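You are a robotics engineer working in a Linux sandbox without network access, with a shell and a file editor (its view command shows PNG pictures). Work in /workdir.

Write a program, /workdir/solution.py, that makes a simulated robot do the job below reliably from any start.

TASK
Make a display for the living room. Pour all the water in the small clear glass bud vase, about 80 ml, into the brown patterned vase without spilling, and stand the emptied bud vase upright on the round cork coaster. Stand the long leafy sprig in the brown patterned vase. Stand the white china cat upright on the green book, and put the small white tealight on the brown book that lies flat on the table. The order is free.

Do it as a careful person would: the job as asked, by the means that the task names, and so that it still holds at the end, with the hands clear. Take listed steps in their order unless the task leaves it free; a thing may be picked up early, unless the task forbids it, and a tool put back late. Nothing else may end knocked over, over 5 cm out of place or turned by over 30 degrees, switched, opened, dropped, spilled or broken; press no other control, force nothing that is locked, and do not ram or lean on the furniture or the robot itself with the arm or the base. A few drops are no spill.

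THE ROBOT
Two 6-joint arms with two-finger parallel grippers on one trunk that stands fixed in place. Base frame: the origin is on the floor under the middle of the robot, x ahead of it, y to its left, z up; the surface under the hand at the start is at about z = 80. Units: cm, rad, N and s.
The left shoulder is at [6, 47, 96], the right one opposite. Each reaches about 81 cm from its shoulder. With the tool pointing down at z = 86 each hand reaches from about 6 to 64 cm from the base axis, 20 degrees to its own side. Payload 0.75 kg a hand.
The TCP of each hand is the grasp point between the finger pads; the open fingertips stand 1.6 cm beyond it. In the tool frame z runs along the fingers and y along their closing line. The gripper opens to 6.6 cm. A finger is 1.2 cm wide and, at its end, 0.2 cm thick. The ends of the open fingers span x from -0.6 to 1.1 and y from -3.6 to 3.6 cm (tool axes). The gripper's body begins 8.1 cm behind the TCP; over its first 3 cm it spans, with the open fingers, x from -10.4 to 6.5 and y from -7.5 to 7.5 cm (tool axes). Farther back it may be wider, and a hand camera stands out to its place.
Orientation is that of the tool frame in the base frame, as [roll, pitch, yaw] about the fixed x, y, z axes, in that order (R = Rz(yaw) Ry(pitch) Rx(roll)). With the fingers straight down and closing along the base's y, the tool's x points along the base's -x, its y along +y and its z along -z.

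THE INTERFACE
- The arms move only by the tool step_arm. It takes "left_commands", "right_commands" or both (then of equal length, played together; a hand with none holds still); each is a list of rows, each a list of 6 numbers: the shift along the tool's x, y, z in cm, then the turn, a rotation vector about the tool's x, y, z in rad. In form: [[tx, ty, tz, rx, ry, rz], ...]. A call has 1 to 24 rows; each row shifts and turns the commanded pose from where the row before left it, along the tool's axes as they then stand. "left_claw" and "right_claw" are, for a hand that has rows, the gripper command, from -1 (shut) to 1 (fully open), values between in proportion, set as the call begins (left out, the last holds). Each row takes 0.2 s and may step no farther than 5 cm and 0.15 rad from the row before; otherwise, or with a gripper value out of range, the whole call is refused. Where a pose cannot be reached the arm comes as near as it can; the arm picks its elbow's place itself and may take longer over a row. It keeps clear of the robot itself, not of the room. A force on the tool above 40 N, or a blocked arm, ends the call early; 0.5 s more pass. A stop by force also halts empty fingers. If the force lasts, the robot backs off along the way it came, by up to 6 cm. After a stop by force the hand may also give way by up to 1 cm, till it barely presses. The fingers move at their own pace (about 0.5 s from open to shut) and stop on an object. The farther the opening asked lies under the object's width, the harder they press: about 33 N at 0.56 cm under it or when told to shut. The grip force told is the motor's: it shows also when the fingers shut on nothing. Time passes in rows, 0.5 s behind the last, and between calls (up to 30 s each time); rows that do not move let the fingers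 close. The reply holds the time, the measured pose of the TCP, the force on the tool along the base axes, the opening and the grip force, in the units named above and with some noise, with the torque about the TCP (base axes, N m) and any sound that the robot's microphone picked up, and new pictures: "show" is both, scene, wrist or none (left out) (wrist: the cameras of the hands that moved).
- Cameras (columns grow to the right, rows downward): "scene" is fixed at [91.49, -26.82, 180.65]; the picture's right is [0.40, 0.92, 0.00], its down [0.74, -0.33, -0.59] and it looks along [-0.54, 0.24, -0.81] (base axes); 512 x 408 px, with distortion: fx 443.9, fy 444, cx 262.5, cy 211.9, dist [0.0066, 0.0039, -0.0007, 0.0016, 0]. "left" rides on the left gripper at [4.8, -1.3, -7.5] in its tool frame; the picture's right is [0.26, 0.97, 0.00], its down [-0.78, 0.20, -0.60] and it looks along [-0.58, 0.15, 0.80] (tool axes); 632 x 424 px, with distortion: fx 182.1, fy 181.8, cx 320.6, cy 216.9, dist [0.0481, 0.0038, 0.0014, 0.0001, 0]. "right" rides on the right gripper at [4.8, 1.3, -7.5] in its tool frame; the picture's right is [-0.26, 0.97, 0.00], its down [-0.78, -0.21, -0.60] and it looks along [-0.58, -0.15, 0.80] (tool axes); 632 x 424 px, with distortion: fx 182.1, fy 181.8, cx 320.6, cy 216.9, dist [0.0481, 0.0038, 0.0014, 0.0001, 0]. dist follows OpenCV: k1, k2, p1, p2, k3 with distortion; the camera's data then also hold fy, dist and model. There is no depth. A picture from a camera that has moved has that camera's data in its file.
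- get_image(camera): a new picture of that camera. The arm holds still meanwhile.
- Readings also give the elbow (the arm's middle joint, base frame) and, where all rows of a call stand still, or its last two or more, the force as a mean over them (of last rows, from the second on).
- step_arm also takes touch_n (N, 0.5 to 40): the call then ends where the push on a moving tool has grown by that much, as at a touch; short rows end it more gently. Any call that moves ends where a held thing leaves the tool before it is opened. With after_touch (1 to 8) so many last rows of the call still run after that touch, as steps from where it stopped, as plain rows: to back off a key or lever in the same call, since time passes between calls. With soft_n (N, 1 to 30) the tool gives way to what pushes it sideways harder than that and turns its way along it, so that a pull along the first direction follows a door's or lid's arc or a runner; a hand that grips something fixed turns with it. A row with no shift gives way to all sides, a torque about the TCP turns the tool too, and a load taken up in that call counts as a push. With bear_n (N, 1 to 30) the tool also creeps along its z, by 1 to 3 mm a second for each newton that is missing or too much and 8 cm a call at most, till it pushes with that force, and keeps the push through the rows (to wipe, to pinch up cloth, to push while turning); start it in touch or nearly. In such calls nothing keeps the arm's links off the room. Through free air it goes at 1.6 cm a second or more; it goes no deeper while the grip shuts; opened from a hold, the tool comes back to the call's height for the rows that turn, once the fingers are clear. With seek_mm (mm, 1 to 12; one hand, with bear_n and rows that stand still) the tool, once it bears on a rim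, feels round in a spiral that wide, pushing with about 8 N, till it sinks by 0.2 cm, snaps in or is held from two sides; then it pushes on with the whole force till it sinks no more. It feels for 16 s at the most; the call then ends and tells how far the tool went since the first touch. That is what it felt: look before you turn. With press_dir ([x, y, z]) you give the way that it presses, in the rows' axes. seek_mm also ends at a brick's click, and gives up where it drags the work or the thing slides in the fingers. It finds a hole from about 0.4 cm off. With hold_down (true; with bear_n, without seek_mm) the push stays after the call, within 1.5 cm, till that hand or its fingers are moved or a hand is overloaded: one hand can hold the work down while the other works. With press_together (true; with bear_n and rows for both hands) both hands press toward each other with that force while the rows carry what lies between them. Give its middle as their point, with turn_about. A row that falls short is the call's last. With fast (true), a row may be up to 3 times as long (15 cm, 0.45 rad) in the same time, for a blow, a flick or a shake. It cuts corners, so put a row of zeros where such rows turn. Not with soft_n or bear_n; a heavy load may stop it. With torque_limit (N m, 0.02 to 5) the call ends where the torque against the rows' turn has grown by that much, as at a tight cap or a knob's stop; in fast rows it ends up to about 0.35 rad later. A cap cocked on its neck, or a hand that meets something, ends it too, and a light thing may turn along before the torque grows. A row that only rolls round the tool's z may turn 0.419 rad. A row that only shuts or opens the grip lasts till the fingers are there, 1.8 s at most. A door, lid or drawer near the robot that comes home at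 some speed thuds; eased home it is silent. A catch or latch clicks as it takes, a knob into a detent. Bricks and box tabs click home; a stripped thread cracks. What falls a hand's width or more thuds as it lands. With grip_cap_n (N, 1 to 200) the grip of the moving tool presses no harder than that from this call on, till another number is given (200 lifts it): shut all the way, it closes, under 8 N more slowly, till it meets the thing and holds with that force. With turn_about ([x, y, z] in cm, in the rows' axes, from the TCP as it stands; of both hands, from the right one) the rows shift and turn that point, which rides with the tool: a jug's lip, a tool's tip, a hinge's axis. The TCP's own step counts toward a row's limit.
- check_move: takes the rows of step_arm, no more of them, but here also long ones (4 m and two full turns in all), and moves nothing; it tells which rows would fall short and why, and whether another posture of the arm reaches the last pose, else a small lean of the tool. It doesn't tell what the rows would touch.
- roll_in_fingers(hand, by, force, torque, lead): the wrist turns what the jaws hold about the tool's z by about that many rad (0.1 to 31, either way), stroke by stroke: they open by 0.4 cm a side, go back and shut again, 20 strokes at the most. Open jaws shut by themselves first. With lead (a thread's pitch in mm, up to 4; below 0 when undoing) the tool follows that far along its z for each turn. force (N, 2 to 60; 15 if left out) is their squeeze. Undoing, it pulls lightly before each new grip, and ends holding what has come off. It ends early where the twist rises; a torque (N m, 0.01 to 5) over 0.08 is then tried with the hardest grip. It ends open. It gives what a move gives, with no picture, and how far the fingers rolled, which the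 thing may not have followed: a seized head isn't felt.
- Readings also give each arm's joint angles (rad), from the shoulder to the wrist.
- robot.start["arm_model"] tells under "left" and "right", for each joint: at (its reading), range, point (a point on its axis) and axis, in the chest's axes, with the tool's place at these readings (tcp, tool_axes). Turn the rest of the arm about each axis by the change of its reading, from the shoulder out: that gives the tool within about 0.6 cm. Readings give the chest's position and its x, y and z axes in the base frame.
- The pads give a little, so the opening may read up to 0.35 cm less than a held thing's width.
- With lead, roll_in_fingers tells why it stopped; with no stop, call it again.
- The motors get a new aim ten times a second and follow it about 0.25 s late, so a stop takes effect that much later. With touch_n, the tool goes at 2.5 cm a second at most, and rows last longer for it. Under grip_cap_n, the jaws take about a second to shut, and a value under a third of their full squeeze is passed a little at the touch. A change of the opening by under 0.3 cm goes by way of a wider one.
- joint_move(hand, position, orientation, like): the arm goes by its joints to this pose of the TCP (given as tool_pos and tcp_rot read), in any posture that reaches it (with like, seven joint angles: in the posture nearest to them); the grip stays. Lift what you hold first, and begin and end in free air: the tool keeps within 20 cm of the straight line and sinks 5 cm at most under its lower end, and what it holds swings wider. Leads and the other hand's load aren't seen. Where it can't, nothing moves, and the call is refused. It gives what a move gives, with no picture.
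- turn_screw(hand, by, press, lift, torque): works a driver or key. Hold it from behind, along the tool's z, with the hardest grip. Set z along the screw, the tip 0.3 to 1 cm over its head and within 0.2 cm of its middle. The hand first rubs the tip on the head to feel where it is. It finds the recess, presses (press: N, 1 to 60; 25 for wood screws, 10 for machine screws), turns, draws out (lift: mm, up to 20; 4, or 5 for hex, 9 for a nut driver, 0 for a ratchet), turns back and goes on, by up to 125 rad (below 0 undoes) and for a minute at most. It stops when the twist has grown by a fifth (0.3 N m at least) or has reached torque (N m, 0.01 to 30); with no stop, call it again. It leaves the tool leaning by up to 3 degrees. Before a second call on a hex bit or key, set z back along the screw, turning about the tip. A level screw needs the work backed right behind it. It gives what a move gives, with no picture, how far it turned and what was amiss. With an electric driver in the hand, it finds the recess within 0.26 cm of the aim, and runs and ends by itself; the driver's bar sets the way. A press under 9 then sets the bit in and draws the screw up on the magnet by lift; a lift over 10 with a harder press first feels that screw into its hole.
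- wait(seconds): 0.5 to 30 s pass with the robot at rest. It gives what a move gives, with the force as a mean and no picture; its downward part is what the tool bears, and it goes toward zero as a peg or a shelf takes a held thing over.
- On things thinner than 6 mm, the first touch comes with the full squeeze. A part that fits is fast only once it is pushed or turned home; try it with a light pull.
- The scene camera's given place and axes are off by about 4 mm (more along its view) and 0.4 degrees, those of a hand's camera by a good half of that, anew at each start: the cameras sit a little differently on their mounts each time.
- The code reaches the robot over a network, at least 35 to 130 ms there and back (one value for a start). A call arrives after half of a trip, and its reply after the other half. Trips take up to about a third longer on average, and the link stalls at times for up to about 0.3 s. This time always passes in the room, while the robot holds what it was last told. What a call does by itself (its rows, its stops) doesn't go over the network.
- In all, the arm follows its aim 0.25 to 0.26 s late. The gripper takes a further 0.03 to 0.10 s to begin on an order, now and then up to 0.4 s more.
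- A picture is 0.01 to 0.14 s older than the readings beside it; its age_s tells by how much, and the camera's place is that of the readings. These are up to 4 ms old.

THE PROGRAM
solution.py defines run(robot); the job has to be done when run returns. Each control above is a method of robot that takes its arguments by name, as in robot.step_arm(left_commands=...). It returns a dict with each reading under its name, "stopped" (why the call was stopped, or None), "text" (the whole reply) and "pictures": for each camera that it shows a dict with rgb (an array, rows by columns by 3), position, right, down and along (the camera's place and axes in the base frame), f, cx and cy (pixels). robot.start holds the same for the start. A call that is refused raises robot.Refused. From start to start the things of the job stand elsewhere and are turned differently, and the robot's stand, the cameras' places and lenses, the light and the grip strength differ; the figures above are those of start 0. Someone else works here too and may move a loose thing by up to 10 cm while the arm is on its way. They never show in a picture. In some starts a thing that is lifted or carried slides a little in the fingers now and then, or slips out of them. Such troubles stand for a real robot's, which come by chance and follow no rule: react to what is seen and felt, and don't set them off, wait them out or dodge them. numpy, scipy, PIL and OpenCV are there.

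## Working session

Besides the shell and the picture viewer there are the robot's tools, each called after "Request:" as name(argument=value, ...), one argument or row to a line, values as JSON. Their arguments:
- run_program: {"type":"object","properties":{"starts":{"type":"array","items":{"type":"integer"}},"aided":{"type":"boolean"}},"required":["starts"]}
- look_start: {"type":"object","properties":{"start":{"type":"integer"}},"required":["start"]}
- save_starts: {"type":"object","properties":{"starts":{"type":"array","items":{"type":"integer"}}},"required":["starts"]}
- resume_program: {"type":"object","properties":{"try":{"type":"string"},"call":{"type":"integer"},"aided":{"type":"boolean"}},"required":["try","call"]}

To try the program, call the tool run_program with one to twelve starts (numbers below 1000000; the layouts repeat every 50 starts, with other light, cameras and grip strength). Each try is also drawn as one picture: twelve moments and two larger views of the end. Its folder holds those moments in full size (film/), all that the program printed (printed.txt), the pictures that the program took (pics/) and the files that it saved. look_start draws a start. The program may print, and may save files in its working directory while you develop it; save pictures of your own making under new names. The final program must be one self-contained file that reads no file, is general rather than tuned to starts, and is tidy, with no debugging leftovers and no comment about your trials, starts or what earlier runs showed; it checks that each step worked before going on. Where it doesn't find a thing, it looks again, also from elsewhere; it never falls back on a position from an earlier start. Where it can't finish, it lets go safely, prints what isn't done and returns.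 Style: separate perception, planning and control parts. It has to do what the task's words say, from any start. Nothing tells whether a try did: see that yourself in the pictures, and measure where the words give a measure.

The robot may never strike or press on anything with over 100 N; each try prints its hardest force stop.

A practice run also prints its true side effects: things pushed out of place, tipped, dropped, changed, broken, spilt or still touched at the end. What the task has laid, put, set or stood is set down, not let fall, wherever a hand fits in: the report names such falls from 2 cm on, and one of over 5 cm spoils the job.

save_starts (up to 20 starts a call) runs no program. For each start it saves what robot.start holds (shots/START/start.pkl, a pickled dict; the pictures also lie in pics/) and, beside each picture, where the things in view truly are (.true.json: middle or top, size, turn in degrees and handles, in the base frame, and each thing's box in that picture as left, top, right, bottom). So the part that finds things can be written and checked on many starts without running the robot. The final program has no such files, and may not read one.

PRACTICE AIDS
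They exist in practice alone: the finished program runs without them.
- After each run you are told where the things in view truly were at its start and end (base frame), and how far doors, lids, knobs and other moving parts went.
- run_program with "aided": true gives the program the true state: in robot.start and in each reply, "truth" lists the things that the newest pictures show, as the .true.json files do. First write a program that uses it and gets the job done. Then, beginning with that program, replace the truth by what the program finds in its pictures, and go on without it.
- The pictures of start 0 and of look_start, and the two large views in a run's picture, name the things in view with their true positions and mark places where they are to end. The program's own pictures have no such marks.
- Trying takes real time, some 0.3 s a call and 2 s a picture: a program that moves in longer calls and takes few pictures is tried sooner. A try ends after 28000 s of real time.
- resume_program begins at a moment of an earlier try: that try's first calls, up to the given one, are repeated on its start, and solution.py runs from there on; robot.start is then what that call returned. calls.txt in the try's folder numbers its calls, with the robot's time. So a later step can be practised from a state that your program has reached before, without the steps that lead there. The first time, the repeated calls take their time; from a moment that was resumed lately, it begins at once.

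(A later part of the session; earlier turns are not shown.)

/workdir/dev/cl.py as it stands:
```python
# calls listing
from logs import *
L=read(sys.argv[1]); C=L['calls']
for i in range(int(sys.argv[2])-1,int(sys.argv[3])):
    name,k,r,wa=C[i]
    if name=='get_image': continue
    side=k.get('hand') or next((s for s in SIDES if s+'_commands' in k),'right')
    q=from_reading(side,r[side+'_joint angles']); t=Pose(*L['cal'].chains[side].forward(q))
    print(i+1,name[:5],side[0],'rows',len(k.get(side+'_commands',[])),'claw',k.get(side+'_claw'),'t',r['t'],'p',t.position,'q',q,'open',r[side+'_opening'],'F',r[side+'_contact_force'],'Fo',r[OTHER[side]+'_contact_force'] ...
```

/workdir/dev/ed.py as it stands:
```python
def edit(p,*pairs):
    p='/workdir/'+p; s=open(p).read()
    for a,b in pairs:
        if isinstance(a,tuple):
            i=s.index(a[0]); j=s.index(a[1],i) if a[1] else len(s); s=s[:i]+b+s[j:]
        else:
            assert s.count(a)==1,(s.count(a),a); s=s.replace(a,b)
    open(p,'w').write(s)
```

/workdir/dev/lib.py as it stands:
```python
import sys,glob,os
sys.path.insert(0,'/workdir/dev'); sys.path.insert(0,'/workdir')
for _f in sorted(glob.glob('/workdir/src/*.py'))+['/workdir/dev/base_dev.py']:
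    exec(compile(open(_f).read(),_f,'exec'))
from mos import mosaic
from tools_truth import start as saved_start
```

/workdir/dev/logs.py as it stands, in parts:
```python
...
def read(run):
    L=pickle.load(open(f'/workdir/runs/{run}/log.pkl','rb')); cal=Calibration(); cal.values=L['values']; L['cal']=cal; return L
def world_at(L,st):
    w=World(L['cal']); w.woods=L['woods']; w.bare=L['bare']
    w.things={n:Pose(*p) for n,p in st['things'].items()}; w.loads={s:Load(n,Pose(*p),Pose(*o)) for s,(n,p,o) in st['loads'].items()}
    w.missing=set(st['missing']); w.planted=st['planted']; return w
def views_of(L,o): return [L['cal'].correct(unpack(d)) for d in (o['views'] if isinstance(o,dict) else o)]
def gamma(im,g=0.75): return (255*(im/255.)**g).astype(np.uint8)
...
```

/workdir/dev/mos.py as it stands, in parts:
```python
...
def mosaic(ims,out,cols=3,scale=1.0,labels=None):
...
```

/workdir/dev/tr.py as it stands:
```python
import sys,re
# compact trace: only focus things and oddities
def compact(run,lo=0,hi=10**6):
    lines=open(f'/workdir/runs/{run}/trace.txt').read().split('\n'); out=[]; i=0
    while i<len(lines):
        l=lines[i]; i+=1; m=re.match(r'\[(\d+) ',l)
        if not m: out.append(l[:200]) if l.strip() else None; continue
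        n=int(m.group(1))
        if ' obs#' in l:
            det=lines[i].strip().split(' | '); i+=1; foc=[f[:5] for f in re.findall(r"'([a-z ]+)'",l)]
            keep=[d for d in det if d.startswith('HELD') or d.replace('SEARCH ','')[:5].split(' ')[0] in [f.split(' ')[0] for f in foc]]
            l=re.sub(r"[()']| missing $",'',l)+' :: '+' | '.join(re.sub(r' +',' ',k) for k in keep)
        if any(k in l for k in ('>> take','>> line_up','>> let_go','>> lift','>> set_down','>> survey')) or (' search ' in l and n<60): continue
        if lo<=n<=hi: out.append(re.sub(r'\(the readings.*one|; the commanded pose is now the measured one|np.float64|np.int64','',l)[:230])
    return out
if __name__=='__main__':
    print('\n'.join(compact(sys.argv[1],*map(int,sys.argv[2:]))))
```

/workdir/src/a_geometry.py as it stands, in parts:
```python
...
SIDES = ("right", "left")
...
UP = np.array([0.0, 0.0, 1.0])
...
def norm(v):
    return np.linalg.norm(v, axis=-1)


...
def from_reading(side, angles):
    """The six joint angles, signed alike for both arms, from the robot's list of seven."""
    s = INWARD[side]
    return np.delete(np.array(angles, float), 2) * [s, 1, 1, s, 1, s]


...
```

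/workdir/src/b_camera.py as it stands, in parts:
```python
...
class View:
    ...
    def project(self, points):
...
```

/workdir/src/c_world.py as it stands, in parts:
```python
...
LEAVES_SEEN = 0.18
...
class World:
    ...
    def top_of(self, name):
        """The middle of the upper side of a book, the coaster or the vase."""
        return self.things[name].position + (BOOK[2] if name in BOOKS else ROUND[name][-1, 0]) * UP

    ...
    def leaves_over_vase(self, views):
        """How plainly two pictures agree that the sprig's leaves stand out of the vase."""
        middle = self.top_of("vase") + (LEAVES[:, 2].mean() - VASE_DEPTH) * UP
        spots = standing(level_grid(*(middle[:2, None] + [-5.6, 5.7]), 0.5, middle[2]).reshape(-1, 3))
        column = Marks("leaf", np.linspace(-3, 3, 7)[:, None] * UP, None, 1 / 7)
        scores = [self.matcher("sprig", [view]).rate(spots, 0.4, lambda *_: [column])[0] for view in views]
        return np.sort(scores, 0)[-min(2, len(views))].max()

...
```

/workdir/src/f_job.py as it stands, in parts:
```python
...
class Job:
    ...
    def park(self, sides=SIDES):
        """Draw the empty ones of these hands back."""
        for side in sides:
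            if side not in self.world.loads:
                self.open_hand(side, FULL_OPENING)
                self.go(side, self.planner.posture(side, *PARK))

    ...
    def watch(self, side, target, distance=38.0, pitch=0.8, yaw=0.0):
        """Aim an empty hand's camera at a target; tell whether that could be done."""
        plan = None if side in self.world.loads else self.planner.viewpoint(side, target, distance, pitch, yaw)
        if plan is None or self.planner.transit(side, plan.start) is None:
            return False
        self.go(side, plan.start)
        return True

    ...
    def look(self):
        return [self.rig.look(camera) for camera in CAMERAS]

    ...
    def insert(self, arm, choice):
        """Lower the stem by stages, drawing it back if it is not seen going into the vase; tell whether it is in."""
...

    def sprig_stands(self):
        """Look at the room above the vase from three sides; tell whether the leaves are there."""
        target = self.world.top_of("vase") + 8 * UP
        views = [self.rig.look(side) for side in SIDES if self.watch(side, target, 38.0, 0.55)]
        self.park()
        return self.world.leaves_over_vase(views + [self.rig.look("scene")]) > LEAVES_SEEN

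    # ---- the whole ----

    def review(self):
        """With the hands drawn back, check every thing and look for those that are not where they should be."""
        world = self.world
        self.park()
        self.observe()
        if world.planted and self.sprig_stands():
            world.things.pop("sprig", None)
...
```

Request:
run_program(
  starts=[3,10,13,24,28,32,50,57,61,70,73,84],
  aided=true,
)

```text
start 3: the program ran to its end; ended at 460 s after 251 calls; force stops 0; side effects: none; picture: runs/023_start3/film.png
truly, at the start (base frame, cm): bud vase middle [50.2, -24.4, 87.5], turned 139.0 degrees; brown patterned vase middle [48.4, -3.2, 89.5], turned 38.0 degrees; coaster middle [32.5, -22.0, 80.3], turned -60.0 degrees; bay sprig middle [60.1, -11.0, 80.5], turned 0.0 degrees; white china cat middle [32.0, 9.9, 85.1], turned -1.0 degrees; book middle [33.5, 25.3, 81.2], turned -180.0 degrees; tealight middle [37.1, 1.1, 80.8], turned -101.0 degrees; book middle [33.5, -46.7, 81.2], turned -180.0 degrees
truly, at the end (base frame, cm): bud vase middle [32.1, -22.1, 88.1], turned 148.0 degrees; brown patterned vase middle [48.4, -3.2, 89.5], turned 38.0 degrees; coaster middle [32.5, -22.0, 80.3], turned -60.0 degrees; bay sprig middle [48.7, -5.0, 98.4], turned 130.0 degrees; white china cat middle [33.7, 25.3, 87.5], turned -41.0 degrees; book middle [33.5, 25.2, 81.2], turned -179.0 degrees; tealight middle [33.5, -46.8, 83.2], turned 42.0 degrees; book middle [33.5, -46.8, 81.2], turned -180.0 degrees
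truly, parts that move: water mister trigger turns from 0 (shut) to 20 (open) degrees: -0 at the start, -0 to -0 on the way, -0 at the end; third table drawer slides from 0 (shut) to 340 (open) mm: 0 at the start, 0 to 0 on the way, 0 at the end; radio tuning knob turns from 0 (shut) to 270 (open) degrees: 0 at the start, 0 to 0 on the way, 0 at the end; radio volume knob turns from 0 (shut) to 270 (open) degrees: 0 at the start, 0 to 0 on the way, 0 at the end; second table drawer slides from 0 (shut) to 340 (open) mm: 0 at the start, 0 to 0 on the way, 0 at the end
Trouble: the right arm was stopped: stopped in row 8 (right hand): the held thing left the tool; the commanded pose is now the measured one.

start 10: the program ran to its end; ended at 448 s after 254 calls; force stops 1, the hardest at 40 N; side effects: none; picture: runs/023_start10/film.png
truly, at the start (base frame, cm): bud vase middle [46.4, -28.8, 87.5], turned 166.0 degrees; brown patterned vase middle [47.9, -8.0, 89.5], turned -17.0 degrees; coaster middle [33.5, -25.4, 80.3], turned -118.0 degrees; bay sprig middle [60.1, -6.0, 80.5], turned 0.0 degrees; white china cat middle [48.4, 5.6, 85.1], turned 21.0 degrees; book middle [33.5, 30.3, 81.2], turned -180.0 degrees; tealight middle [28.9, 0.1, 80.8], turned 12.0 degrees; book middle [33.5, -41.7, 81.2], turned -180.0 degrees
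truly, at the end (base frame, cm): bud vase middle [33.8, -25.0, 88.1], turned -164.0 degrees; brown patterned vase middle [47.9, -8.0, 89.5], turned -18.0 degrees; coaster middle [33.5, -25.4, 80.3], turned -118.0 degrees; bay sprig middle [48.5, -9.6, 98.2], turned 72.0 degrees; white china cat middle [34.1, 30.5, 87.5], turned -80.0 degrees; book middle [33.5, 30.2, 81.2], turned 180.0 degrees; tealight middle [33.3, -41.9, 83.2], turned -47.0 degrees; book middle [33.6, -42.0, 81.2], turned 180.0 degrees
truly, parts that move: water mister trigger turns from 0 (shut) to 20 (open) degrees: -0 at the start, -0 to -0 on the way, -0 at the end; third table drawer slides from 0 (shut) to 340 (open) mm: 0 at the start, 0 to 0 on the way, 0 at the end; radio tuning knob turns from 0 (shut) to 270 (open) degrees: 0 at the start, 0 to 0 on the way, 0 at the end; radio volume knob turns from 0 (shut) to 270 (open) degrees: 0 at the start, 0 to 0 on the way, 0 at the end

start 13: the program ran to its end; ended at 423 s after 225 calls; force stops 0; side effects: none; picture: runs/023_start13/film.png
truly, at the start (base frame, cm): bud vase middle [51.1, -30.0, 87.5], turned -80.0 degrees; brown patterned vase middle [48.0, -2.0, 89.5], turned -90.0 degrees; coaster middle [33.6, -6.3, 80.3], turned -165.0 degrees; bay sprig middle [60.1, -6.0, 80.5], turned 0.0 degrees; white china cat middle [41.4, 10.7, 85.1], turned -128.0 degrees; book middle [33.5, 30.2, 81.2], turned -180.0 degrees; tealight middle [30.5, 8.6, 80.8], turned -178.0 degrees; book middle [33.5, -41.8, 81.2], turned -180.0 degrees
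truly, at the end (base frame, cm): bud vase middle [33.7, -6.2, 88.1], turned -40.0 degrees; brown patterned vase middle [48.0, -2.0, 89.5], turned -90.0 degrees; coaster middle [33.6, -6.3, 80.3], turned -165.0 degrees; bay sprig middle [47.9, -4.0, 98.5], turned 151.0 degrees; white china cat middle [33.7, 30.5, 87.5], turned -30.0 degrees; book middle [33.5, 30.2, 81.2], turned 179.0 degrees; tealight middle [33.5, -42.0, 83.2], turned 153.0 degrees; book middle [33.5, -41.7, 81.2], turned -180.0 degrees
truly, parts that move: water mister trigger turns from 0 (shut) to 20 (open) degrees: -0 at the start, -0 to -0 on the way, -0 at the end; third table drawer slides from 0 (shut) to 340 (open) mm: 0 at the start, 0 to 0 on the way, 0 at the end; radio tuning knob turns from 0 (shut) to 270 (open) degrees: 0 at the start, 0 to 0 on the way, 0 at the end; radio volume knob turns from 0 (shut) to 270 (open) degrees: 0 at the start, 0 to 0 on the way, 0 at the end; second table drawer slides from 0 (shut) to 340 (open) mm: 0 at the start, 0 to 0 on the way, 0 at the end; right table drawer slides from 0 (shut) to 340 (open) mm: 0 at the start, 0 to 0 on the way, 0 at the end

start 24: the program ran to its end; ended at 439 s after 240 calls; force stops 0; side effects: none; picture: runs/023_start24/film.png
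truly, at the start (base frame, cm): bud vase middle [46.5, -24.5, 87.5], turned 43.0 degrees; brown patterned vase middle [48.3, -10.3, 89.5], turned -114.0 degrees; coaster middle [30.6, -24.2, 80.3], turned 91.0 degrees; bay sprig middle [60.1, -11.0, 80.5], turned 0.0 degrees; white china cat middle [34.2, 4.8, 85.1], turned 105.0 degrees; book middle [33.5, 25.3, 81.2], turned -180.0 degrees; tealight middle [34.6, -12.5, 80.8], turned 89.0 degrees; book middle [33.5, -46.7, 81.2], turned -180.0 degrees
truly, at the end (base frame, cm): bud vase middle [30.5, -24.5, 88.1], turned 33.0 degrees; brown patterned vase middle [48.3, -10.3, 89.5], turned -114.0 degrees; coaster middle [30.7, -24.2, 80.3], turned 91.0 degrees; bay sprig middle [46.5, -11.1, 98.5], turned 109.0 degrees; white china cat middle [33.4, 24.9, 87.5], turned 140.0 degrees; book middle [33.5, 25.2, 81.2], turned -179.0 degrees; tealight middle [33.8, -46.8, 83.2], turned 39.0 degrees; book middle [33.5, -46.8, 81.2], turned -180.0 degrees
truly, parts that move: water mister trigger turns from 0 (shut) to 20 (open) degrees: -0 at the start, -0 to -0 on the way, -0 at the end; third table drawer slides from 0 (shut) to 340 (open) mm: 0 at the start, 0 to 0 on the way, 0 at the end; radio tuning knob turns from 0 (shut) to 270 (open) degrees: 0 at the start, 0 to 0 on the way, 0 at the end; radio volume knob turns from 0 (shut) to 270 (open) degrees: 0 at the start, 0 to 0 on the way, 0 at the end; second table drawer slides from 0 (shut) to 340 (open) mm: 0 at the start, 0 to 0 on the way, 0 at the end

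start 28: the program ran to its end; ended at 538 s after 291 calls; force stops 0; side effects: none; picture: runs/023_start28/film.png
truly, at the start (base frame, cm): bud vase middle [50.8, -6.8, 87.5], turned -101.0 degrees; brown patterned vase middle [48.8, 10.5, 89.5], turned -79.0 degrees; coaster middle [37.5, -17.2, 80.3], turned 171.0 degrees; bay sprig middle [60.1, -1.0, 80.5], turned 0.0 degrees; white china cat middle [35.3, 10.5, 85.1], turned -149.0 degrees; book middle [33.5, 35.3, 81.2], turned -180.0 degrees; tealight middle [37.0, -2.6, 80.8], turned -7.0 degrees; book middle [33.5, -36.7, 81.2], turned -180.0 degrees
truly, at the end (base frame, cm): bud vase middle [37.2, -17.1, 88.1], turned -171.0 degrees; brown patterned vase middle [48.8, 10.5, 89.5], turned -81.0 degrees; coaster middle [37.5, -17.2, 80.3], turned 171.0 degrees; bay sprig middle [50.3, 9.6, 98.2], turned 156.0 degrees; white china cat middle [33.6, 35.0, 87.5], turned 162.0 degrees; book middle [33.5, 35.2, 81.2], turned -179.0 degrees; tealight middle [33.6, -37.1, 83.2], turned -37.0 degrees; book middle [33.8, -37.2, 81.2], turned 180.0 degrees
truly, parts that move: water mister trigger turns from 0 (shut) to 20 (open) degrees: -0 at the start, -0 to -0 on the way, -0 at the end; third table drawer slides from 0 (shut) to 340 (open) mm: 0 at the start, 0 to 0 on the way, 0 at the end; radio tuning knob turns from 0 (shut) to 270 (open) degrees: 0 at the start, 0 to 0 on the way, 0 at the end; radio volume knob turns from 0 (shut) to 270 (open) degrees: 0 at the start, 0 to 0 on the way, 0 at the end; second table drawer slides from 0 (shut) to 340 (open) mm: 0 at the start, 0 to 0 on the way, 0 at the end
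Trouble: the sprig is nowhere to be seen.
Not seen at the end: the sprig.

start 32: the program ran to its end; ended at 447 s after 256 calls; force stops 0; side effects: none; picture: runs/023_start32/film.png
truly, at the start (base frame, cm): bud vase middle [48.5, -22.0, 87.5], turned -179.0 degrees; brown patterned vase middle [46.5, 0.3, 89.5], turned 1.0 degrees; coaster middle [33.6, -7.7, 80.3], turned -18.0 degrees; bay sprig middle [60.1, -1.0, 80.5], turned 0.0 degrees; white china cat middle [34.7, 19.2, 85.1], turned 136.0 degrees; book middle [33.5, 35.2, 81.2], turned -180.0 degrees; tealight middle [29.1, 4.0, 80.8], turned 24.0 degrees; book middle [33.5, -36.8, 81.2], turned -180.0 degrees
truly, at the end (base frame, cm): bud vase middle [32.9, -7.8, 88.1], turned -158.0 degrees; brown patterned vase middle [46.5, 0.3, 89.5], turned 2.0 degrees; coaster middle [33.6, -7.7, 80.3], turned -18.0 degrees; bay sprig middle [46.4, -1.4, 98.2], turned 88.0 degrees; white china cat middle [33.6, 34.8, 87.5], turned 160.0 degrees; book middle [33.5, 35.2, 81.2], turned -177.0 degrees; tealight middle [33.9, -37.3, 83.2], turned -27.0 degrees; book middle [33.8, -37.3, 81.2], turned 180.0 degrees
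truly, parts that move: water mister trigger turns from 0 (shut) to 20 (open) degrees: -0 at the start, -0 to -0 on the way, -0 at the end; third table drawer slides from 0 (shut) to 340 (open) mm: 0 at the start, 0 to 0 on the way, 0 at the end; radio tuning knob turns from 0 (shut) to 270 (open) degrees: 0 at the start, 0 to 0 on the way, 0 at the end; radio volume knob turns from 0 (shut) to 270 (open) degrees: 0 at the start, 0 to 0 on the way, 0 at the end; second table drawer slides from 0 (shut) to 340 (open) mm: 0 at the start, 0 to 0 on the way, 0 at the end

start 50: the program ran to its end; ended at 428 s after 233 calls; force stops 0; side effects: none; picture: runs/023_start50/film.png
truly, at the start (base frame, cm): bud vase middle [50.2, -13.7, 87.5], turned -172.0 degrees; brown patterned vase middle [41.2, 0.6, 89.5], turned 103.0 degrees; coaster middle [34.8, -19.6, 80.3], turned -23.0 degrees; bay sprig middle [60.1, -1.0, 80.5], turned 0.0 degrees; white china cat middle [28.9, 18.7, 85.1], turned 89.0 degrees; book middle [33.5, 35.2, 81.2], turned -180.0 degrees; tealight middle [38.2, 15.1, 80.8], turned -89.0 degrees; book middle [33.5, -36.8, 81.2], turned -180.0 degrees
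truly, at the end (base frame, cm): bud vase middle [34.5, -19.6, 88.1], turned -160.0 degrees; brown patterned vase middle [41.2, 0.6, 89.5], turned 103.0 degrees; coaster middle [34.8, -19.6, 80.3], turned -23.0 degrees; bay sprig middle [40.8, -1.4, 98.5], turned 154.0 degrees; white china cat middle [33.6, 34.8, 87.5], turned 161.0 degrees; book middle [33.5, 35.2, 81.2], turned -177.0 degrees; tealight middle [33.6, -37.1, 83.2], turned 35.0 degrees; book middle [33.5, -36.8, 81.2], turned -180.0 degrees
truly, parts that move: water mister trigger turns from 0 (shut) to 20 (open) degrees: -0 at the start, -0 to -0 on the way, -0 at the end; third table drawer slides from 0 (shut) to 340 (open) mm: 0 at the start, 0 to 0 on the way, 0 at the end; radio tuning knob turns from 0 (shut) to 270 (open) degrees: 0 at the start, 0 to 0 on the way, 0 at the end; radio volume knob turns from 0 (shut) to 270 (open) degrees: 0 at the start, 0 to 0 on the way, 0 at the end; second table drawer slides from 0 (shut) to 340 (open) mm: 0 at the start, 0 to 0 on the way, 0 at the end; right table drawer slides from 0 (shut) to 340 (open) mm: 0 at the start, 0 to 0 on the way, 0 at the end

start 57: the program ran to its end; ended at 462 s after 253 calls; force stops 0; side effects: none; picture: runs/023_start57/film.png
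truly, at the start (base frame, cm): bud vase middle [49.7, -19.9, 87.5], turned -136.0 degrees; brown patterned vase middle [48.0, -6.2, 89.5], turned -87.0 degrees; coaster middle [33.6, -16.8, 80.3], turned -141.0 degrees; bay sprig middle [60.1, -6.0, 80.5], turned 0.0 degrees; white china cat middle [36.0, 8.4, 85.1], turned -171.0 degrees; book middle [33.5, 30.3, 81.2], turned -180.0 degrees; tealight middle [38.7, 1.2, 80.8], turned -100.0 degrees; book middle [33.5, -41.7, 81.2], turned -180.0 degrees
truly, at the end (base frame, cm): bud vase middle [33.9, -16.9, 88.1], turned -117.0 degrees; brown patterned vase middle [48.0, -6.2, 89.5], turned -88.0 degrees; coaster middle [33.6, -16.8, 80.3], turned -141.0 degrees; bay sprig middle [47.3, -7.8, 98.2], turned 87.0 degrees; white china cat middle [33.4, 29.9, 87.5], turned 150.0 degrees; book middle [33.5, 30.2, 81.2], turned -178.0 degrees; tealight middle [33.7, -41.6, 83.2], turned 81.0 degrees; book middle [33.6, -41.6, 81.2], turned 180.0 degrees
truly, parts that move: water mister trigger turns from 0 (shut) to 20 (open) degrees: -0 at the start, -0 to -0 on the way, -0 at the end; third table drawer slides from 0 (shut) to 340 (open) mm: 0 at the start, 0 to 0 on the way, 0 at the end; radio tuning knob turns from 0 (shut) to 270 (open) degrees: 0 at the start, 0 to 0 on the way, 0 at the end; radio volume knob turns from 0 (shut) to 270 (open) degrees: 0 at the start, 0 to 0 on the way, 0 at the end; second table drawer slides from 0 (shut) to 340 (open) mm: 0 at the start, 0 to 0 on the way, 0 at the end

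start 61: the program ran to its end; ended at 434 s after 236 calls; force stops 0; side effects: none; picture: runs/023_start61/film.png
truly, at the start (base frame, cm): bud vase middle [50.5, -16.2, 87.5], turned -89.0 degrees; brown patterned vase middle [48.6, -0.9, 89.5], turned 96.0 degrees; coaster middle [33.7, -17.2, 80.3], turned -82.0 degrees; bay sprig middle [60.1, -6.0, 80.5], turned 0.0 degrees; white china cat middle [50.4, 12.5, 85.1], turned 175.0 degrees; book middle [33.5, 30.2, 81.2], turned -180.0 degrees; tealight middle [39.0, -4.0, 80.8], turned 116.0 degrees; book middle [33.5, -41.8, 81.2], turned -180.0 degrees
truly, at the end (base frame, cm): bud vase middle [33.8, -17.2, 88.1], turned -77.0 degrees; brown patterned vase middle [48.6, -0.9, 89.5], turned 96.0 degrees; coaster middle [33.7, -17.2, 80.3], turned -82.0 degrees; bay sprig middle [48.1, -2.8, 98.4], turned 147.0 degrees; white china cat middle [33.3, 30.0, 87.5], turned 151.0 degrees; book middle [33.5, 30.2, 81.2], turned -179.0 degrees; tealight middle [33.7, -41.9, 83.2], turned -85.0 degrees; book middle [33.5, -41.7, 81.2], turned -180.0 degrees
truly, parts that move: water mister trigger turns from 0 (shut) to 20 (open) degrees: -0 at the start, -0 to -0 on the way, -0 at the end; third table drawer slides from 0 (shut) to 340 (open) mm: 0 at the start, 0 to 0 on the way, 0 at the end; radio tuning knob turns from 0 (shut) to 270 (open) degrees: 0 at the start, 0 to 0 on the way, 0 at the end; radio volume knob turns from 0 (shut) to 270 (open) degrees: 0 at the start, 0 to 0 on the way, 0 at the end; second table drawer slides from 0 (shut) to 340 (open) mm: 0 at the start, 0 to 0 on the way, 0 at the end

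start 70: the program ran to its end; ended at 482 s after 284 calls; force stops 1, the hardest at 40 N; side effects: none; picture: runs/023_start70/film.png
truly, at the start (base frame, cm): bud vase middle [44.9, -20.1, 87.5], turned -86.0 degrees; brown patterned vase middle [48.7, -9.6, 89.5], turned 2.0 degrees; coaster middle [34.5, -25.6, 80.3], turned -2.0 degrees; bay sprig middle [60.1, -6.0, 80.5], turned 0.0 degrees; white china cat middle [49.6, 14.6, 85.1], turned -160.0 degrees; book middle [33.5, 30.3, 81.2], turned -180.0 degrees; tealight middle [37.0, 4.9, 80.8], turned 128.0 degrees; book middle [33.5, -41.7, 81.2], turned -180.0 degrees
truly, at the end (base frame, cm): bud vase middle [34.1, -25.9, 88.1], turned -97.0 degrees; brown patterned vase middle [48.7, -9.6, 89.5], turned 2.0 degrees; coaster middle [34.5, -25.6, 80.3], turned -2.0 degrees; bay sprig middle [47.0, -10.4, 98.2], turned 89.0 degrees; white china cat middle [33.4, 29.9, 87.5], turned 149.0 degrees; book middle [33.5, 30.2, 81.2], turned -178.0 degrees; tealight middle [33.6, -41.8, 83.2], turned 95.0 degrees; book middle [33.7, -42.0, 81.2], turned 180.0 degrees
truly, parts that move: water mister trigger turns from 0 (shut) to 20 (open) degrees: -0 at the start, -0 to -0 on the way, -0 at the end; third table drawer slides from 0 (shut) to 340 (open) mm: 0 at the start, 0 to 0 on the way, 0 at the end; radio tuning knob turns from 0 (shut) to 270 (open) degrees: 0 at the start, 0 to 0 on the way, 0 at the end; radio volume knob turns from 0 (shut) to 270 (open) degrees: 0 at the start, 0 to 0 on the way, 0 at the end; second table drawer slides from 0 (shut) to 340 (open) mm: 0 at the start, 0 to 0 on the way, 0 at the end; right table drawer slides from 0 (shut) to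 340 (open) mm: 0 at the start, 0 to 0 on the way, 0 at the end

start 73: the program ran to its end; ended at 636 s after 381 calls; force stops 3, the hardest at 40 N; side effects: none; picture: runs/023_start73/film.png
truly, at the start (base frame, cm): bud vase middle [54.8, -23.9, 87.5], turned -128.0 degrees; brown patterned vase middle [54.0, 3.3, 89.5], turned -164.0 degrees; coaster middle [37.3, -16.3, 80.3], turned -59.0 degrees; bay sprig middle [65.1, -6.0, 80.5], turned 0.0 degrees; white china cat middle [39.0, 8.4, 85.1], turned 2.0 degrees; book middle [38.5, 30.2, 81.2], turned -180.0 degrees; tealight middle [37.8, -0.3, 80.8], turned 33.0 degrees; book middle [38.5, -41.8, 81.2], turned -180.0 degrees
truly, at the end (base frame, cm): bud vase middle [38.3, -15.3, 88.1], turned -120.0 degrees; brown patterned vase middle [54.0, 3.3, 89.5], turned -164.0 degrees; coaster middle [37.3, -16.3, 80.3], turned -59.0 degrees; bay sprig middle [52.8, 4.5, 98.2], turned -82.0 degrees; white china cat middle [38.7, 30.3, 87.5], turned -20.0 degrees; book middle [38.5, 30.2, 81.2], turned 180.0 degrees; tealight middle [38.5, -41.7, 83.2], turned -19.0 degrees; book middle [38.5, -41.8, 81.2], turned 180.0 degrees
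truly, parts that move: water mister trigger turns from 0 (shut) to 20 (open) degrees: -0 at the start, -0 to -0 on the way, -0 at the end; third table drawer slides from 0 (shut) to 340 (open) mm: 0 at the start, 0 to 0 on the way, 0 at the end; radio tuning knob turns from 0 (shut) to 270 (open) degrees: 0 at the start, 0 to 0 on the way, 0 at the end; radio volume knob turns from 0 (shut) to 270 (open) degrees: 0 at the start, 0 to 0 on the way, 0 at the end; second table drawer slides from 0 (shut) to 340 (open) mm: 0 at the start, 0 to 0 on the way, 0 at the end
Trouble: the left arm was stopped: stopped in row 8 (left hand): the held thing left the tool; the commanded pose is now the measured one.
Trouble: the right arm was stopped: stopped in row 4 (right hand): the force on the tool passed its limit at 40 N (the readings are from after the stop); the commanded pose is now the measured one.
Trouble: the right arm was stopped: stopped in row 11 (right hand): the held thing left the tool; the commanded pose is now the measured one.

start 84: the program ran to its end; ended at 474 s after 262 calls; force stops 0; side effects: none; picture: runs/023_start84/film.png
truly, at the start (base frame, cm): bud vase middle [56.1, -24.0, 87.5], turned -96.0 degrees; brown patterned vase middle [50.1, -3.2, 89.5], turned -10.0 degrees; coaster middle [41.2, -17.0, 80.3], turned -66.0 degrees; bay sprig middle [65.1, -6.0, 80.5], turned 0.0 degrees; white china cat middle [45.2, 16.6, 85.1], turned 103.0 degrees; book middle [38.5, 30.2, 81.2], turned -180.0 degrees; tealight middle [35.0, -3.4, 80.8], turned 105.0 degrees; book middle [38.5, -41.8, 81.2], turned -180.0 degrees
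truly, at the end (base frame, cm): bud vase middle [41.3, -17.0, 88.1], turned -76.0 degrees; brown patterned vase middle [50.1, -3.2, 89.5], turned -10.0 degrees; coaster middle [41.2, -17.0, 80.3], turned -66.0 degrees; bay sprig middle [51.4, -4.3, 98.2], turned 95.0 degrees; white china cat middle [38.4, 29.9, 87.5], turned 160.0 degrees; book middle [38.5, 30.2, 81.2], turned -178.0 degrees; tealight middle [38.8, -42.4, 83.2], turned 65.0 degrees; book middle [38.8, -42.3, 81.2], turned -180.0 degrees
truly, parts that move: water mister trigger turns from 0 (shut) to 20 (open) degrees: -0 at the start, -0 to -0 on the way, -0 at the end; third table drawer slides from 0 (shut) to 340 (open) mm: 0 at the start, 0 to 0 on the way, 0 at the end; radio tuning knob turns from 0 (shut) to 270 (open) degrees: 0 at the start, 0 to 0 on the way, 0 at the end; radio volume knob turns from 0 (shut) to 270 (open) degrees: 0 at the start, 0 to 0 on the way, 0 at the end; second table drawer slides from 0 (shut) to 340 (open) mm: 0 at the start, 0 to 0 on the way, 0 at the end
```

```bash
cd /workdir; for r in runs/023_*; do echo $r $(grep -h -E "water line|leaves" $r/trace.txt | sed 's/\[[^]]*\]//'); done; python3 dev/tr.py 023_start73 60 400 | grep -v -E "obs#.*shift 0\.[0-5]" | cut -c1-210; python3 dev/tr.py 023_start3 60 400 | grep -B3 -A3 TROUBLE | cut -c1-200
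```

```text
runs/023_start10 water line 0.23 leaves 0.67
runs/023_start13 water line 0.29 leaves 0.43
runs/023_start24 water line 0.45 water line 0.43 leaves 0.48
runs/023_start28 water line 0.29 leaves 0.14
runs/023_start3 water line 0.35 leaves 0.21
runs/023_start32 water line 0.34 leaves 0.70
runs/023_start50 water line 0.32 leaves 0.33
runs/023_start57 water line 0.24 leaves 0.66
runs/023_start61 water line 0.29 leaves 0.33
runs/023_start70 water line 0.27 leaves 0.46
runs/023_start73 water line 0.15 leaves 0.46
runs/023_start84 water line 0.26 leaves 0.70
[67 184s] reach_for True opening 3.84 q [-0.89  0.57  1.33  0.13  1.16 -0.99]
[68 187s] STOPPED stopped in row 8 (left hand): the held thing left the tool
[68 187s] TROUBLE the left arm was stopped: stopped in row 8 (left hand): the held thing left the tool @ send < follow < slide < lift < pick < take < move
[68 187s] >> recover
[71 193s] >> review
[77 200s] >> move cat
[77 200s] >> pick cat to_goal cat_grasps
[82 206s] obs#3 cat, shift 0.85 :: cat 0.48/1.9/0.8
[89 213s] reach_for True opening 3.83 q [-0.89  0.6   1.28  0.13  1.18 -0.92]
[94 219s] obs#5 cat, green book shift 0.75 :: HELD cat 0.45/1.5/0.7 d=[ 0.42 0.13 -0.5 ] r=[ 0.24 -1.91 -0.01] | green 0.58/1.2/0.1
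[107 235s] >> move tealight
[107 235s] >> pick tealight to_goal tealight_grasps
[121 253s] reach_for True opening 3.64 q [ 0.98  0.87  1.03 -0.04  1.17 -0.05]
[143 282s] >> pour
[143 282s] >> pick bud vase pour_and_place bud_grasps
[146 291s] OUT OF REACH
[158 301s] reach_for True opening 1.46 q [ 0.45  0.44  2.1  -0.03 -0.7  -0.06]
[166 320s] >> tip right ((0.4581079075567552), (1))
[167 322s] STOPPED stopped in row 4 (right hand): the force on the tool passed its limit at 40 N 
[169 324s] STOPPED stopped in row 5 (right hand): the force on the tool passed its limit at 40 N 
[171 327s] STOPPED stopped in row 4 (right hand): the force on the tool passed its limit at 40 N 
[174 329s] TROUBLE the right arm was stopped: stopped in row 4 (right hand): the force on the tool passed its limit at 40 N  @ send < follow < tip < pour < empty_bud_vase
[174 329s] >> recover
[193 354s] >> review
[200 362s] >> pour
[200 362s] >> pick bud vase pour_and_place bud_grasps
[214 381s] reach_for True opening 1.5 q [ 0.45  0.45  2.1  -0.02 -0.7  -0.07]
[220 391s] obs#22 bud vase, vase shift 3.45 :: HELD bud v 0.53/0.9/3.5 d=[-0.86 -1.11 -3.15] r=[-4.8 2.89 0. ] | vase 0.64/1.9/0.2
[225 401s] obs#23 bud vase, vase shift 2.90 :: HELD bud v 0.55/0.9/2.9 d=[-2.72 -1.01 0.15] r=[-3.76 12.4 0.7 ] | vase 0.48/2.5/0.1
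[230 413s] obs#24 bud vase, vase shift 1.05 :: HELD bud v 0.47/1.4/1.0 d=[-0.43 0.15 0.94] r=[0.6 1.67 0.03] | vase 0.63/1.9/0.0
[234 415s] >> tip right ((0.9833873840623054), (-1))
[240 420s] obs#26 bud vase, vase shift 0.78 :: HELD bud v 0.47/1.3/0.8 d=[-0.64 0.44 0.02] r=[ 1.74 1.48 -0. ] | vase 0.63/1.9/0.0
[251 444s] obs#27 bud vase, vase shift 0.95 :: HELD bud v 0.45/0.8/0.9 d=[-0.45 -0.46 -0.69] r=[-0.73 1.43 -0.07] | vase 0.63/1.9/0.1
[251 444s] water line 0.15
[251 444s] >> move bud vase
[256 452s] obs#28 bud vase, coaster shift 0.67 :: HELD bud v 0.48/0.8/0.7 d=[ 0.09 -0.44 0.49] r=[-2.82 -0.6 -0.03] | coast 0.40/0.4/0.3 | SEARCH coaster 0.40/0.4 at [ 37.6 -15.92 80. ]
[269 464s] obs#30 bud vase, shift 1.16 :: bud v 0.43/1.7/1.2
[272 473s] >> plant
[272 473s] >> rake
[286 497s] obs#32 sprig, shift 6.77 :: sprig 0.06/1.1/0.7 | SEARCH sprig 0.50/0.8 at [58.42 11.51 80.35]
[289 508s] >> pick sprig insertion stem_grasps
[304 532s] reach_for True opening 0.43 q [0.55 1.07 0.74 0.43 0.92 1.71]
[307 540s] STOPPED stopped in row 11 (right hand): the held thing left the tool
[307 540s] HEARD heard: thud stops so far: 3, the hardest at 40 N stopped in row 11 (right hand):
[307 540s] TROUBLE the right arm was stopped: stopped in row 11 (right hand): the held thing left the tool @ send < follow < go < line_up < plant
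[307 540s] >> recover
[310 544s] >> review
[321 556s] search sprig True SEARCH sprig 0.53/1.0 at [63.14  9.86 80.35]
[321 556s] >> plant
[321 556s] >> pick sprig insertion stem_grasps
[335 576s] reach_for True opening 0.45 q [ 0.5   1.09  0.73  0.52  0.81 -1.54]
[342 589s] obs#39 sprig, vase shift 6.40 :: HELD sprig 0.41/1.4/6.4 d=[ 1.54 -5.02 0.52] r=[-17.55 -6.22 0. ] | vase 0.68/1.6/0.1
[346 593s] obs#40 sprig, vase shift 1.28 :: HELD sprig 0.41/1.2/1.3 d=[-0.42 1.17 0.02] r=[3.77 1.37 0.01] | vase 0.70/1.6/0.0
[350 595s] >> insert right ((0.28532827990140597), (0.3490658503988659))
[357 601s] stem in vase True [-0.53  1.09  3.74]
[361 604s] stem in vase True [-0.39  0.96  9.1 ]
[369 624s] >> review
[379 634s] leaves 0.46
[380 635s] >> finish
[381 636s] cpu 71
[190 365s] reach_for True opening 0.43 q [ 0.46  1.    0.88  0.57  0.92 -1.46]
[193 372s] STOPPED stopped in row 8 (right hand): the held thing left the tool
[193 372s] HEARD heard: thud stopped in row 8 (right hand): the held thing left the tool; the com
[193 372s] TROUBLE the right arm was stopped: stopped in row 8 (right hand): the held thing left the tool @ send < follow < go < line_up < plant
[193 372s] >> recover
[196 377s] >> review
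[203 386s] obs#20  shift 4.19 :: 
```

```bash
cd /workdir/dev; export OMP_NUM_THREADS=1 OPENBLAS_NUM_THREADS=1; cat > l4.py <<'EOF'
from logs import *
ims=[]
for run in sys.argv[1:]:
    L=read(run); o=[o for o in L['obs'] if o['focus']==('leaves',)][0]; w=world_at(L,o['after']); vs=views_of(L,o)
    print(run,[round(float(w.leaves_over_vase([v])),2) for v in vs],w.leaves_over_vase(vs))
    for v in vs:
        c=v.project(w.top_of('vase')+5*UP).astype(int); im=cv2.copyMakeBorder(gamma(v.rgb),100,100,100,100,0)
        ims.append(cv2.resize(im[c[1]+10:c[1]+190,c[0]+10:c[0]+190],None,fx=2,fy=2,interpolation=cv2.INTER_CUBIC)[...,::-1])
mosaic(ims,'/workdir/view/a.png',3)
EOF
python3 l4.py 023_start28 023_start10 017_start22
```

```text
023_start28 [0.49, 0.14, 0.13] 0.14187934178161724
023_start10 [0.79, 0.68, 0.35] 0.6654572038400514
017_start22 [0.44, 0.33, 0.35] 0.2694043843792901
```

View /workdir/view/a.png

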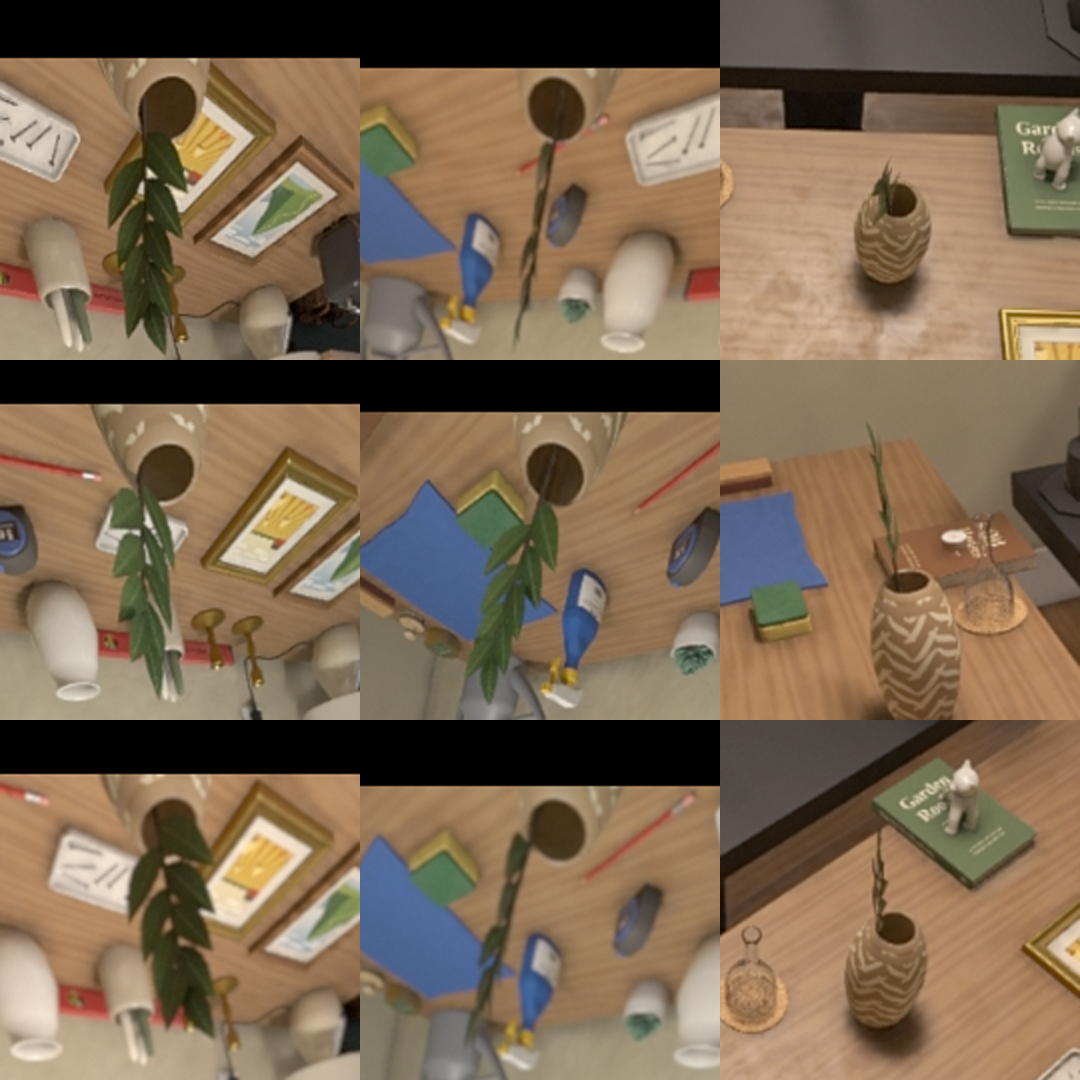

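```bash
cd /workdir; cat > /tmp/e.py <<'EOF'
import sys; sys.path.insert(0,'/workdir/dev')
from ed import edit
edit('src/f_job.py',(("    def sprig_stands","    # ---- the whole"),
'''    def sprig_stands(self):
        """Look at the room above the vase, from more sides if need be; tell whether the leaves are there."""
        target, views = self.world.top_of("vase") + 8 * UP, [self.rig.look("scene")]
        for yaw in (0.0, -0.6, 0.6):
            views += [self.rig.look(side) for side in SIDES if self.watch(side, target, 38.0, 0.55, yaw)]
            self.park()
            if self.world.leaves_over_vase(views) > LEAVES_SEEN:
                return True
        return False

'''))
EOF
python3 /tmp/e.py; cd dev; export OMP_NUM_THREADS=1 OPENBLAS_NUM_THREADS=1; python3 cl.py 023_start73 160 176 | cut -c1-230; python3 cl.py 023_start73 235 249 | cut -c1-200; cat > pq2.py <<'EOF'
from logs import *
import glob
for r in sorted(glob.glob('/workdir/runs/0[12][3579]_*')):
    run=os.path.basename(r)
    try: L=read(run)
    except Exception: continue
    ks=[k for k,o in enumerate(L['obs']) if o['focus']==('bud vase','vase')]
    if not ks: continue
    a,b=L['obs'][ks[0]]['n'],L['obs'][ks[-1]]['n']; side=list(L['obs'][ks[0]]['after']['loads'])[0]
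    C=[c for c in L['calls'][a:b] if c[0]=='step_arm' and side+'_commands' in c[1]]
    if not C: continue
    print(run,side[0],'q2min %.2f'%min(from_reading(side,c[2][side+'_joint angles'])[2] for c in C),'Fmax %.0f'%max(norm(np.array(c[2][side+'_contact_force'])) for c in C),'stops',sum(bool(c[2]['stopped']) for c in C),'vase',L['obs'][ks[0]]['after']['things']['vase'][0][:2].round(0))
EOF
python3 pq2.py | sort -k4 -n | head -14
```

```text
160 step_ l rows 10 claw None t 305.7 p [ 38.49  17.16 117.59] q [-0.74 -0.29  1.81 -0.01  0.62  0.01] open 6.62 F [10.5, -9.6, 7.5] Fo [1.0, 0.1, -13.2]   
161 step_ r rows 17 claw None t 312.0 p [ 66.8  -10.39 101.81] q [ 0.65  0.7   1.13  1.7  -0.36 -1.74] open 1.46 F [-16.0, -11.9, 1.2] Fo [7.3, -6.3, 3.7]   
162 step_ r rows 17 claw None t 316.0 p [ 61.61   2.26 111.49] q [ 0.83  0.8   0.71  2.1  -0.42 -2.11] open 1.46 F [-9.0, -14.3, -3.2] Fo [6.6, -6.1, 3.1]   
163 step_ r rows 17 claw None t 320.0 p [49.22 14.36 96.5 ] q [ 1.13  1.07  0.62  1.83 -0.66 -1.78] open 1.46 F [-5.2, -15.0, 1.5] Fo [5.3, -4.7, 2.2]   
167 step_ r rows 12 claw None t 322.0 p [49.1  14.17 93.55] q [ 1.12  1.07  0.72  1.72 -0.61 -1.57] open 1.46 F [-8.1, -18.8, 1.0] Fo [-2.4, 0.6, -1.7] stopped in row 4 (right hand): the force on the tool passed   
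168 joint r rows 0 claw None t 322.9 p [48.94 14.23 94.65] q [ 1.13  1.07  0.68  1.77 -0.64 -1.71] open 1.46 F [-0.1, -4.7, -9.0] Fo [-2.1, 0.9, -2.6]   
169 step_ r rows 12 claw None t 324.3 p [49.07 14.18 94.19] q [ 1.12  1.06  0.73  1.71 -0.61 -1.54] open 1.46 F [-8.9, -21.0, 1.3] Fo [-1.0, 1.5, -3.2] stopped in row 5 (right hand): the force on the tool passed   
170 joint r rows 0 claw None t 325.2 p [49.04 14.28 96.08] q [ 1.13  1.06  0.67  1.78 -0.65 -1.72] open 1.46 F [-5.3, -14.6, -4.9] Fo [-2.3, 1.4, -1.8]   
171 step_ r rows 12 claw None t 326.6 p [49.02 14.01 93.98] q [ 1.12  1.05  0.74  1.7  -0.61 -1.54] open 1.46 F [-8.8, -19.8, 0.6] Fo [-1.1, 0.9, -3.0] stopped in row 4 (right hand): the force on the tool passed   
172 joint r rows 0 claw None t 327.5 p [48.94 14.25 95.76] q [ 1.13  1.05  0.68  1.77 -0.64 -1.71] open 1.46 F [-3.1, -11.6, -5.1] Fo [-0.9, 1.3, -1.8]   
173 joint r rows 0 claw None t 328.3 p [48.95 14.25 95.89] q [ 1.13  1.05  0.68  1.78 -0.64 -1.72] open 1.46 F [0.4, -0.9, -1.5] Fo [-0.3, 1.0, -1.6]   
174 step_ r rows 3 claw None t 329.4 p [49.04 14.36 96.84] q [ 1.13  1.05  0.67  1.74 -0.65 -1.7 ] open 1.46 F [-5.7, -16.5, -2.7] Fo [-1.0, 1.1, -1.9]   
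175 step_ r rows 10 claw None t 332.0 p [43.82 11.77 99.92] q [ 1.2   0.79  1.07  1.58 -0.7  -1.47] open 1.46 F [11.1, 26.0, -7.5] Fo [-0.9, 0.6, -1.3]   
176 step_ r rows 16 claw None t 336.5 p [ 48.96  -6.37 102.59] q [ 0.99  0.4   1.69  1.27 -0.75 -1.07] open 1.46 F [7.2, 15.4, -6.9] Fo [-0.4, 0.3, -0.3]   
235 step_ r rows 12 claw None t 418.8 p [ 57.62   1.62 102.59] q [ 0.66  0.74  1.25 -0.78 -0.57 -0.46] open 1.29 F [18.8, 13.8, -8.2] Fo [3.1, -3.5, -0.2]   
236 step_ r rows 1 claw None t 419.6 p [ 57.62   1.59 102.72] q [ 0.66  0.74  1.25 -0.78 -0.57 -0.46] open 1.3 F [19.0, 14.5, -9.7] Fo [2.1, -2.9, 0.5]   
237 step_ r rows 1 claw None t 420.4 p [ 57.42   1.69 103.05] q [ 0.66  0.73  1.25 -0.79 -0.58 -0.46] open 1.31 F [10.0, 9.2, -9.5] Fo [3.9, -3.1, -1.0]   
241 step_ r rows 5 claw None t 422.6 p [ 57.     2.18 102.73] q [ 0.67  0.74  1.25 -0.81 -0.58 -0.69] open 1.31 F [16.1, 11.2, -8.5] Fo [2.3, -2.4, 0.6]   
242 step_ r rows 1 claw None t 423.4 p [ 57.02   2.12 102.41] q [ 0.67  0.74  1.25 -0.8  -0.58 -0.7 ] open 1.31 F [2.0, 0.6, 1.8] Fo [3.2, -2.3, -0.2]   
243 step_ r rows 1 claw None t 424.3 p [ 57.11   2.08 102.3 ] q [ 0.67  0.74  1.25 -0.79 -0.57 -0.7 ] open 1.31 F [-16.8, -13.4, 2.3] Fo [2.7, -2.4, 0.5]   
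244 step_ r rows 14 claw None t 427.7 p [ 55.89   3.03 102.84] q [ 0.69  0.71  1.26 -0.84 -0.51 -1.29] open 1.3 F [18.9, 14.5, -9.7] Fo [2.5, -1.4, 0.0]   
245 step_ r rows 14 claw None t 431.2 p [ 54.72   3.86 103.29] q [ 0.73  0.68  1.28 -0.8  -0.44 -1.87] open 1.3 F [11.8, 10.5, -8.0] Fo [2.3, -2.8, 0.4]   
246 wait r rows 0 claw None t 436.7 p [ 54.63   3.88 103.51] q [ 0.73  0.68  1.28 -0.81 -0.44 -1.87] open 1.3 F [8.9, 7.9, -7.0] Fo [1.6, -1.9, -0.5]   
247 step_ r rows 24 claw None t 442.1 p [ 61.87  -0.78 102.21] q [ 0.58  0.83  1.12 -0.87 -0.62  0.13] open 1.3 F [-18.6, -11.6, 2.7] Fo [2.3, -0.7, 0.8]   
248 step_ r rows 7 claw None t 444.2 p [ 64.67  -2.83 100.14] q [ 0.53  0.91  1.05 -0.86 -0.64  0.65] open 1.3 F [-20.1, -11.2, 2.8] Fo [1.3, -0.9, -0.1]   
013_start23 r q2min 0.61 Fmax 29 stops 1 vase [54.  3.]
023_start73 r q2min 0.67 Fmax 29 stops 3 vase [54.  3.]
013_start6 r q2min 0.98 Fmax 27 stops 0 vase [50. -4.]
017_start37 r q2min 1.02 Fmax 27 stops 0 vase [49.  2.]
015_start1 r q2min 1.03 Fmax 25 stops 0 vase [54. -2.]
015_start4 r q2min 1.11 Fmax 24 stops 0 vase [49. -4.]
019_start35 r q2min 1.12 Fmax 24 stops 0 vase [50. -1.]
013_start16 r q2min 1.18 Fmax 27 stops 0 vase [54. -5.]
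015_start8 r q2min 1.18 Fmax 25 stops 0 vase [46.  3.]
017_start66 r q2min 1.18 Fmax 25 stops 0 vase [54. -5.]
015_start18 r q2min 1.19 Fmax 24 stops 0 vase [49. -0.]
023_start28 l q2min 1.19 Fmax 21 stops 0 vase [49. 11.]
015_start14 r q2min 1.20 Fmax 22 stops 0 vase [47. -4.]
013_start34 r q2min 1.23 Fmax 24 stops 0 vase [50. -4.]
```

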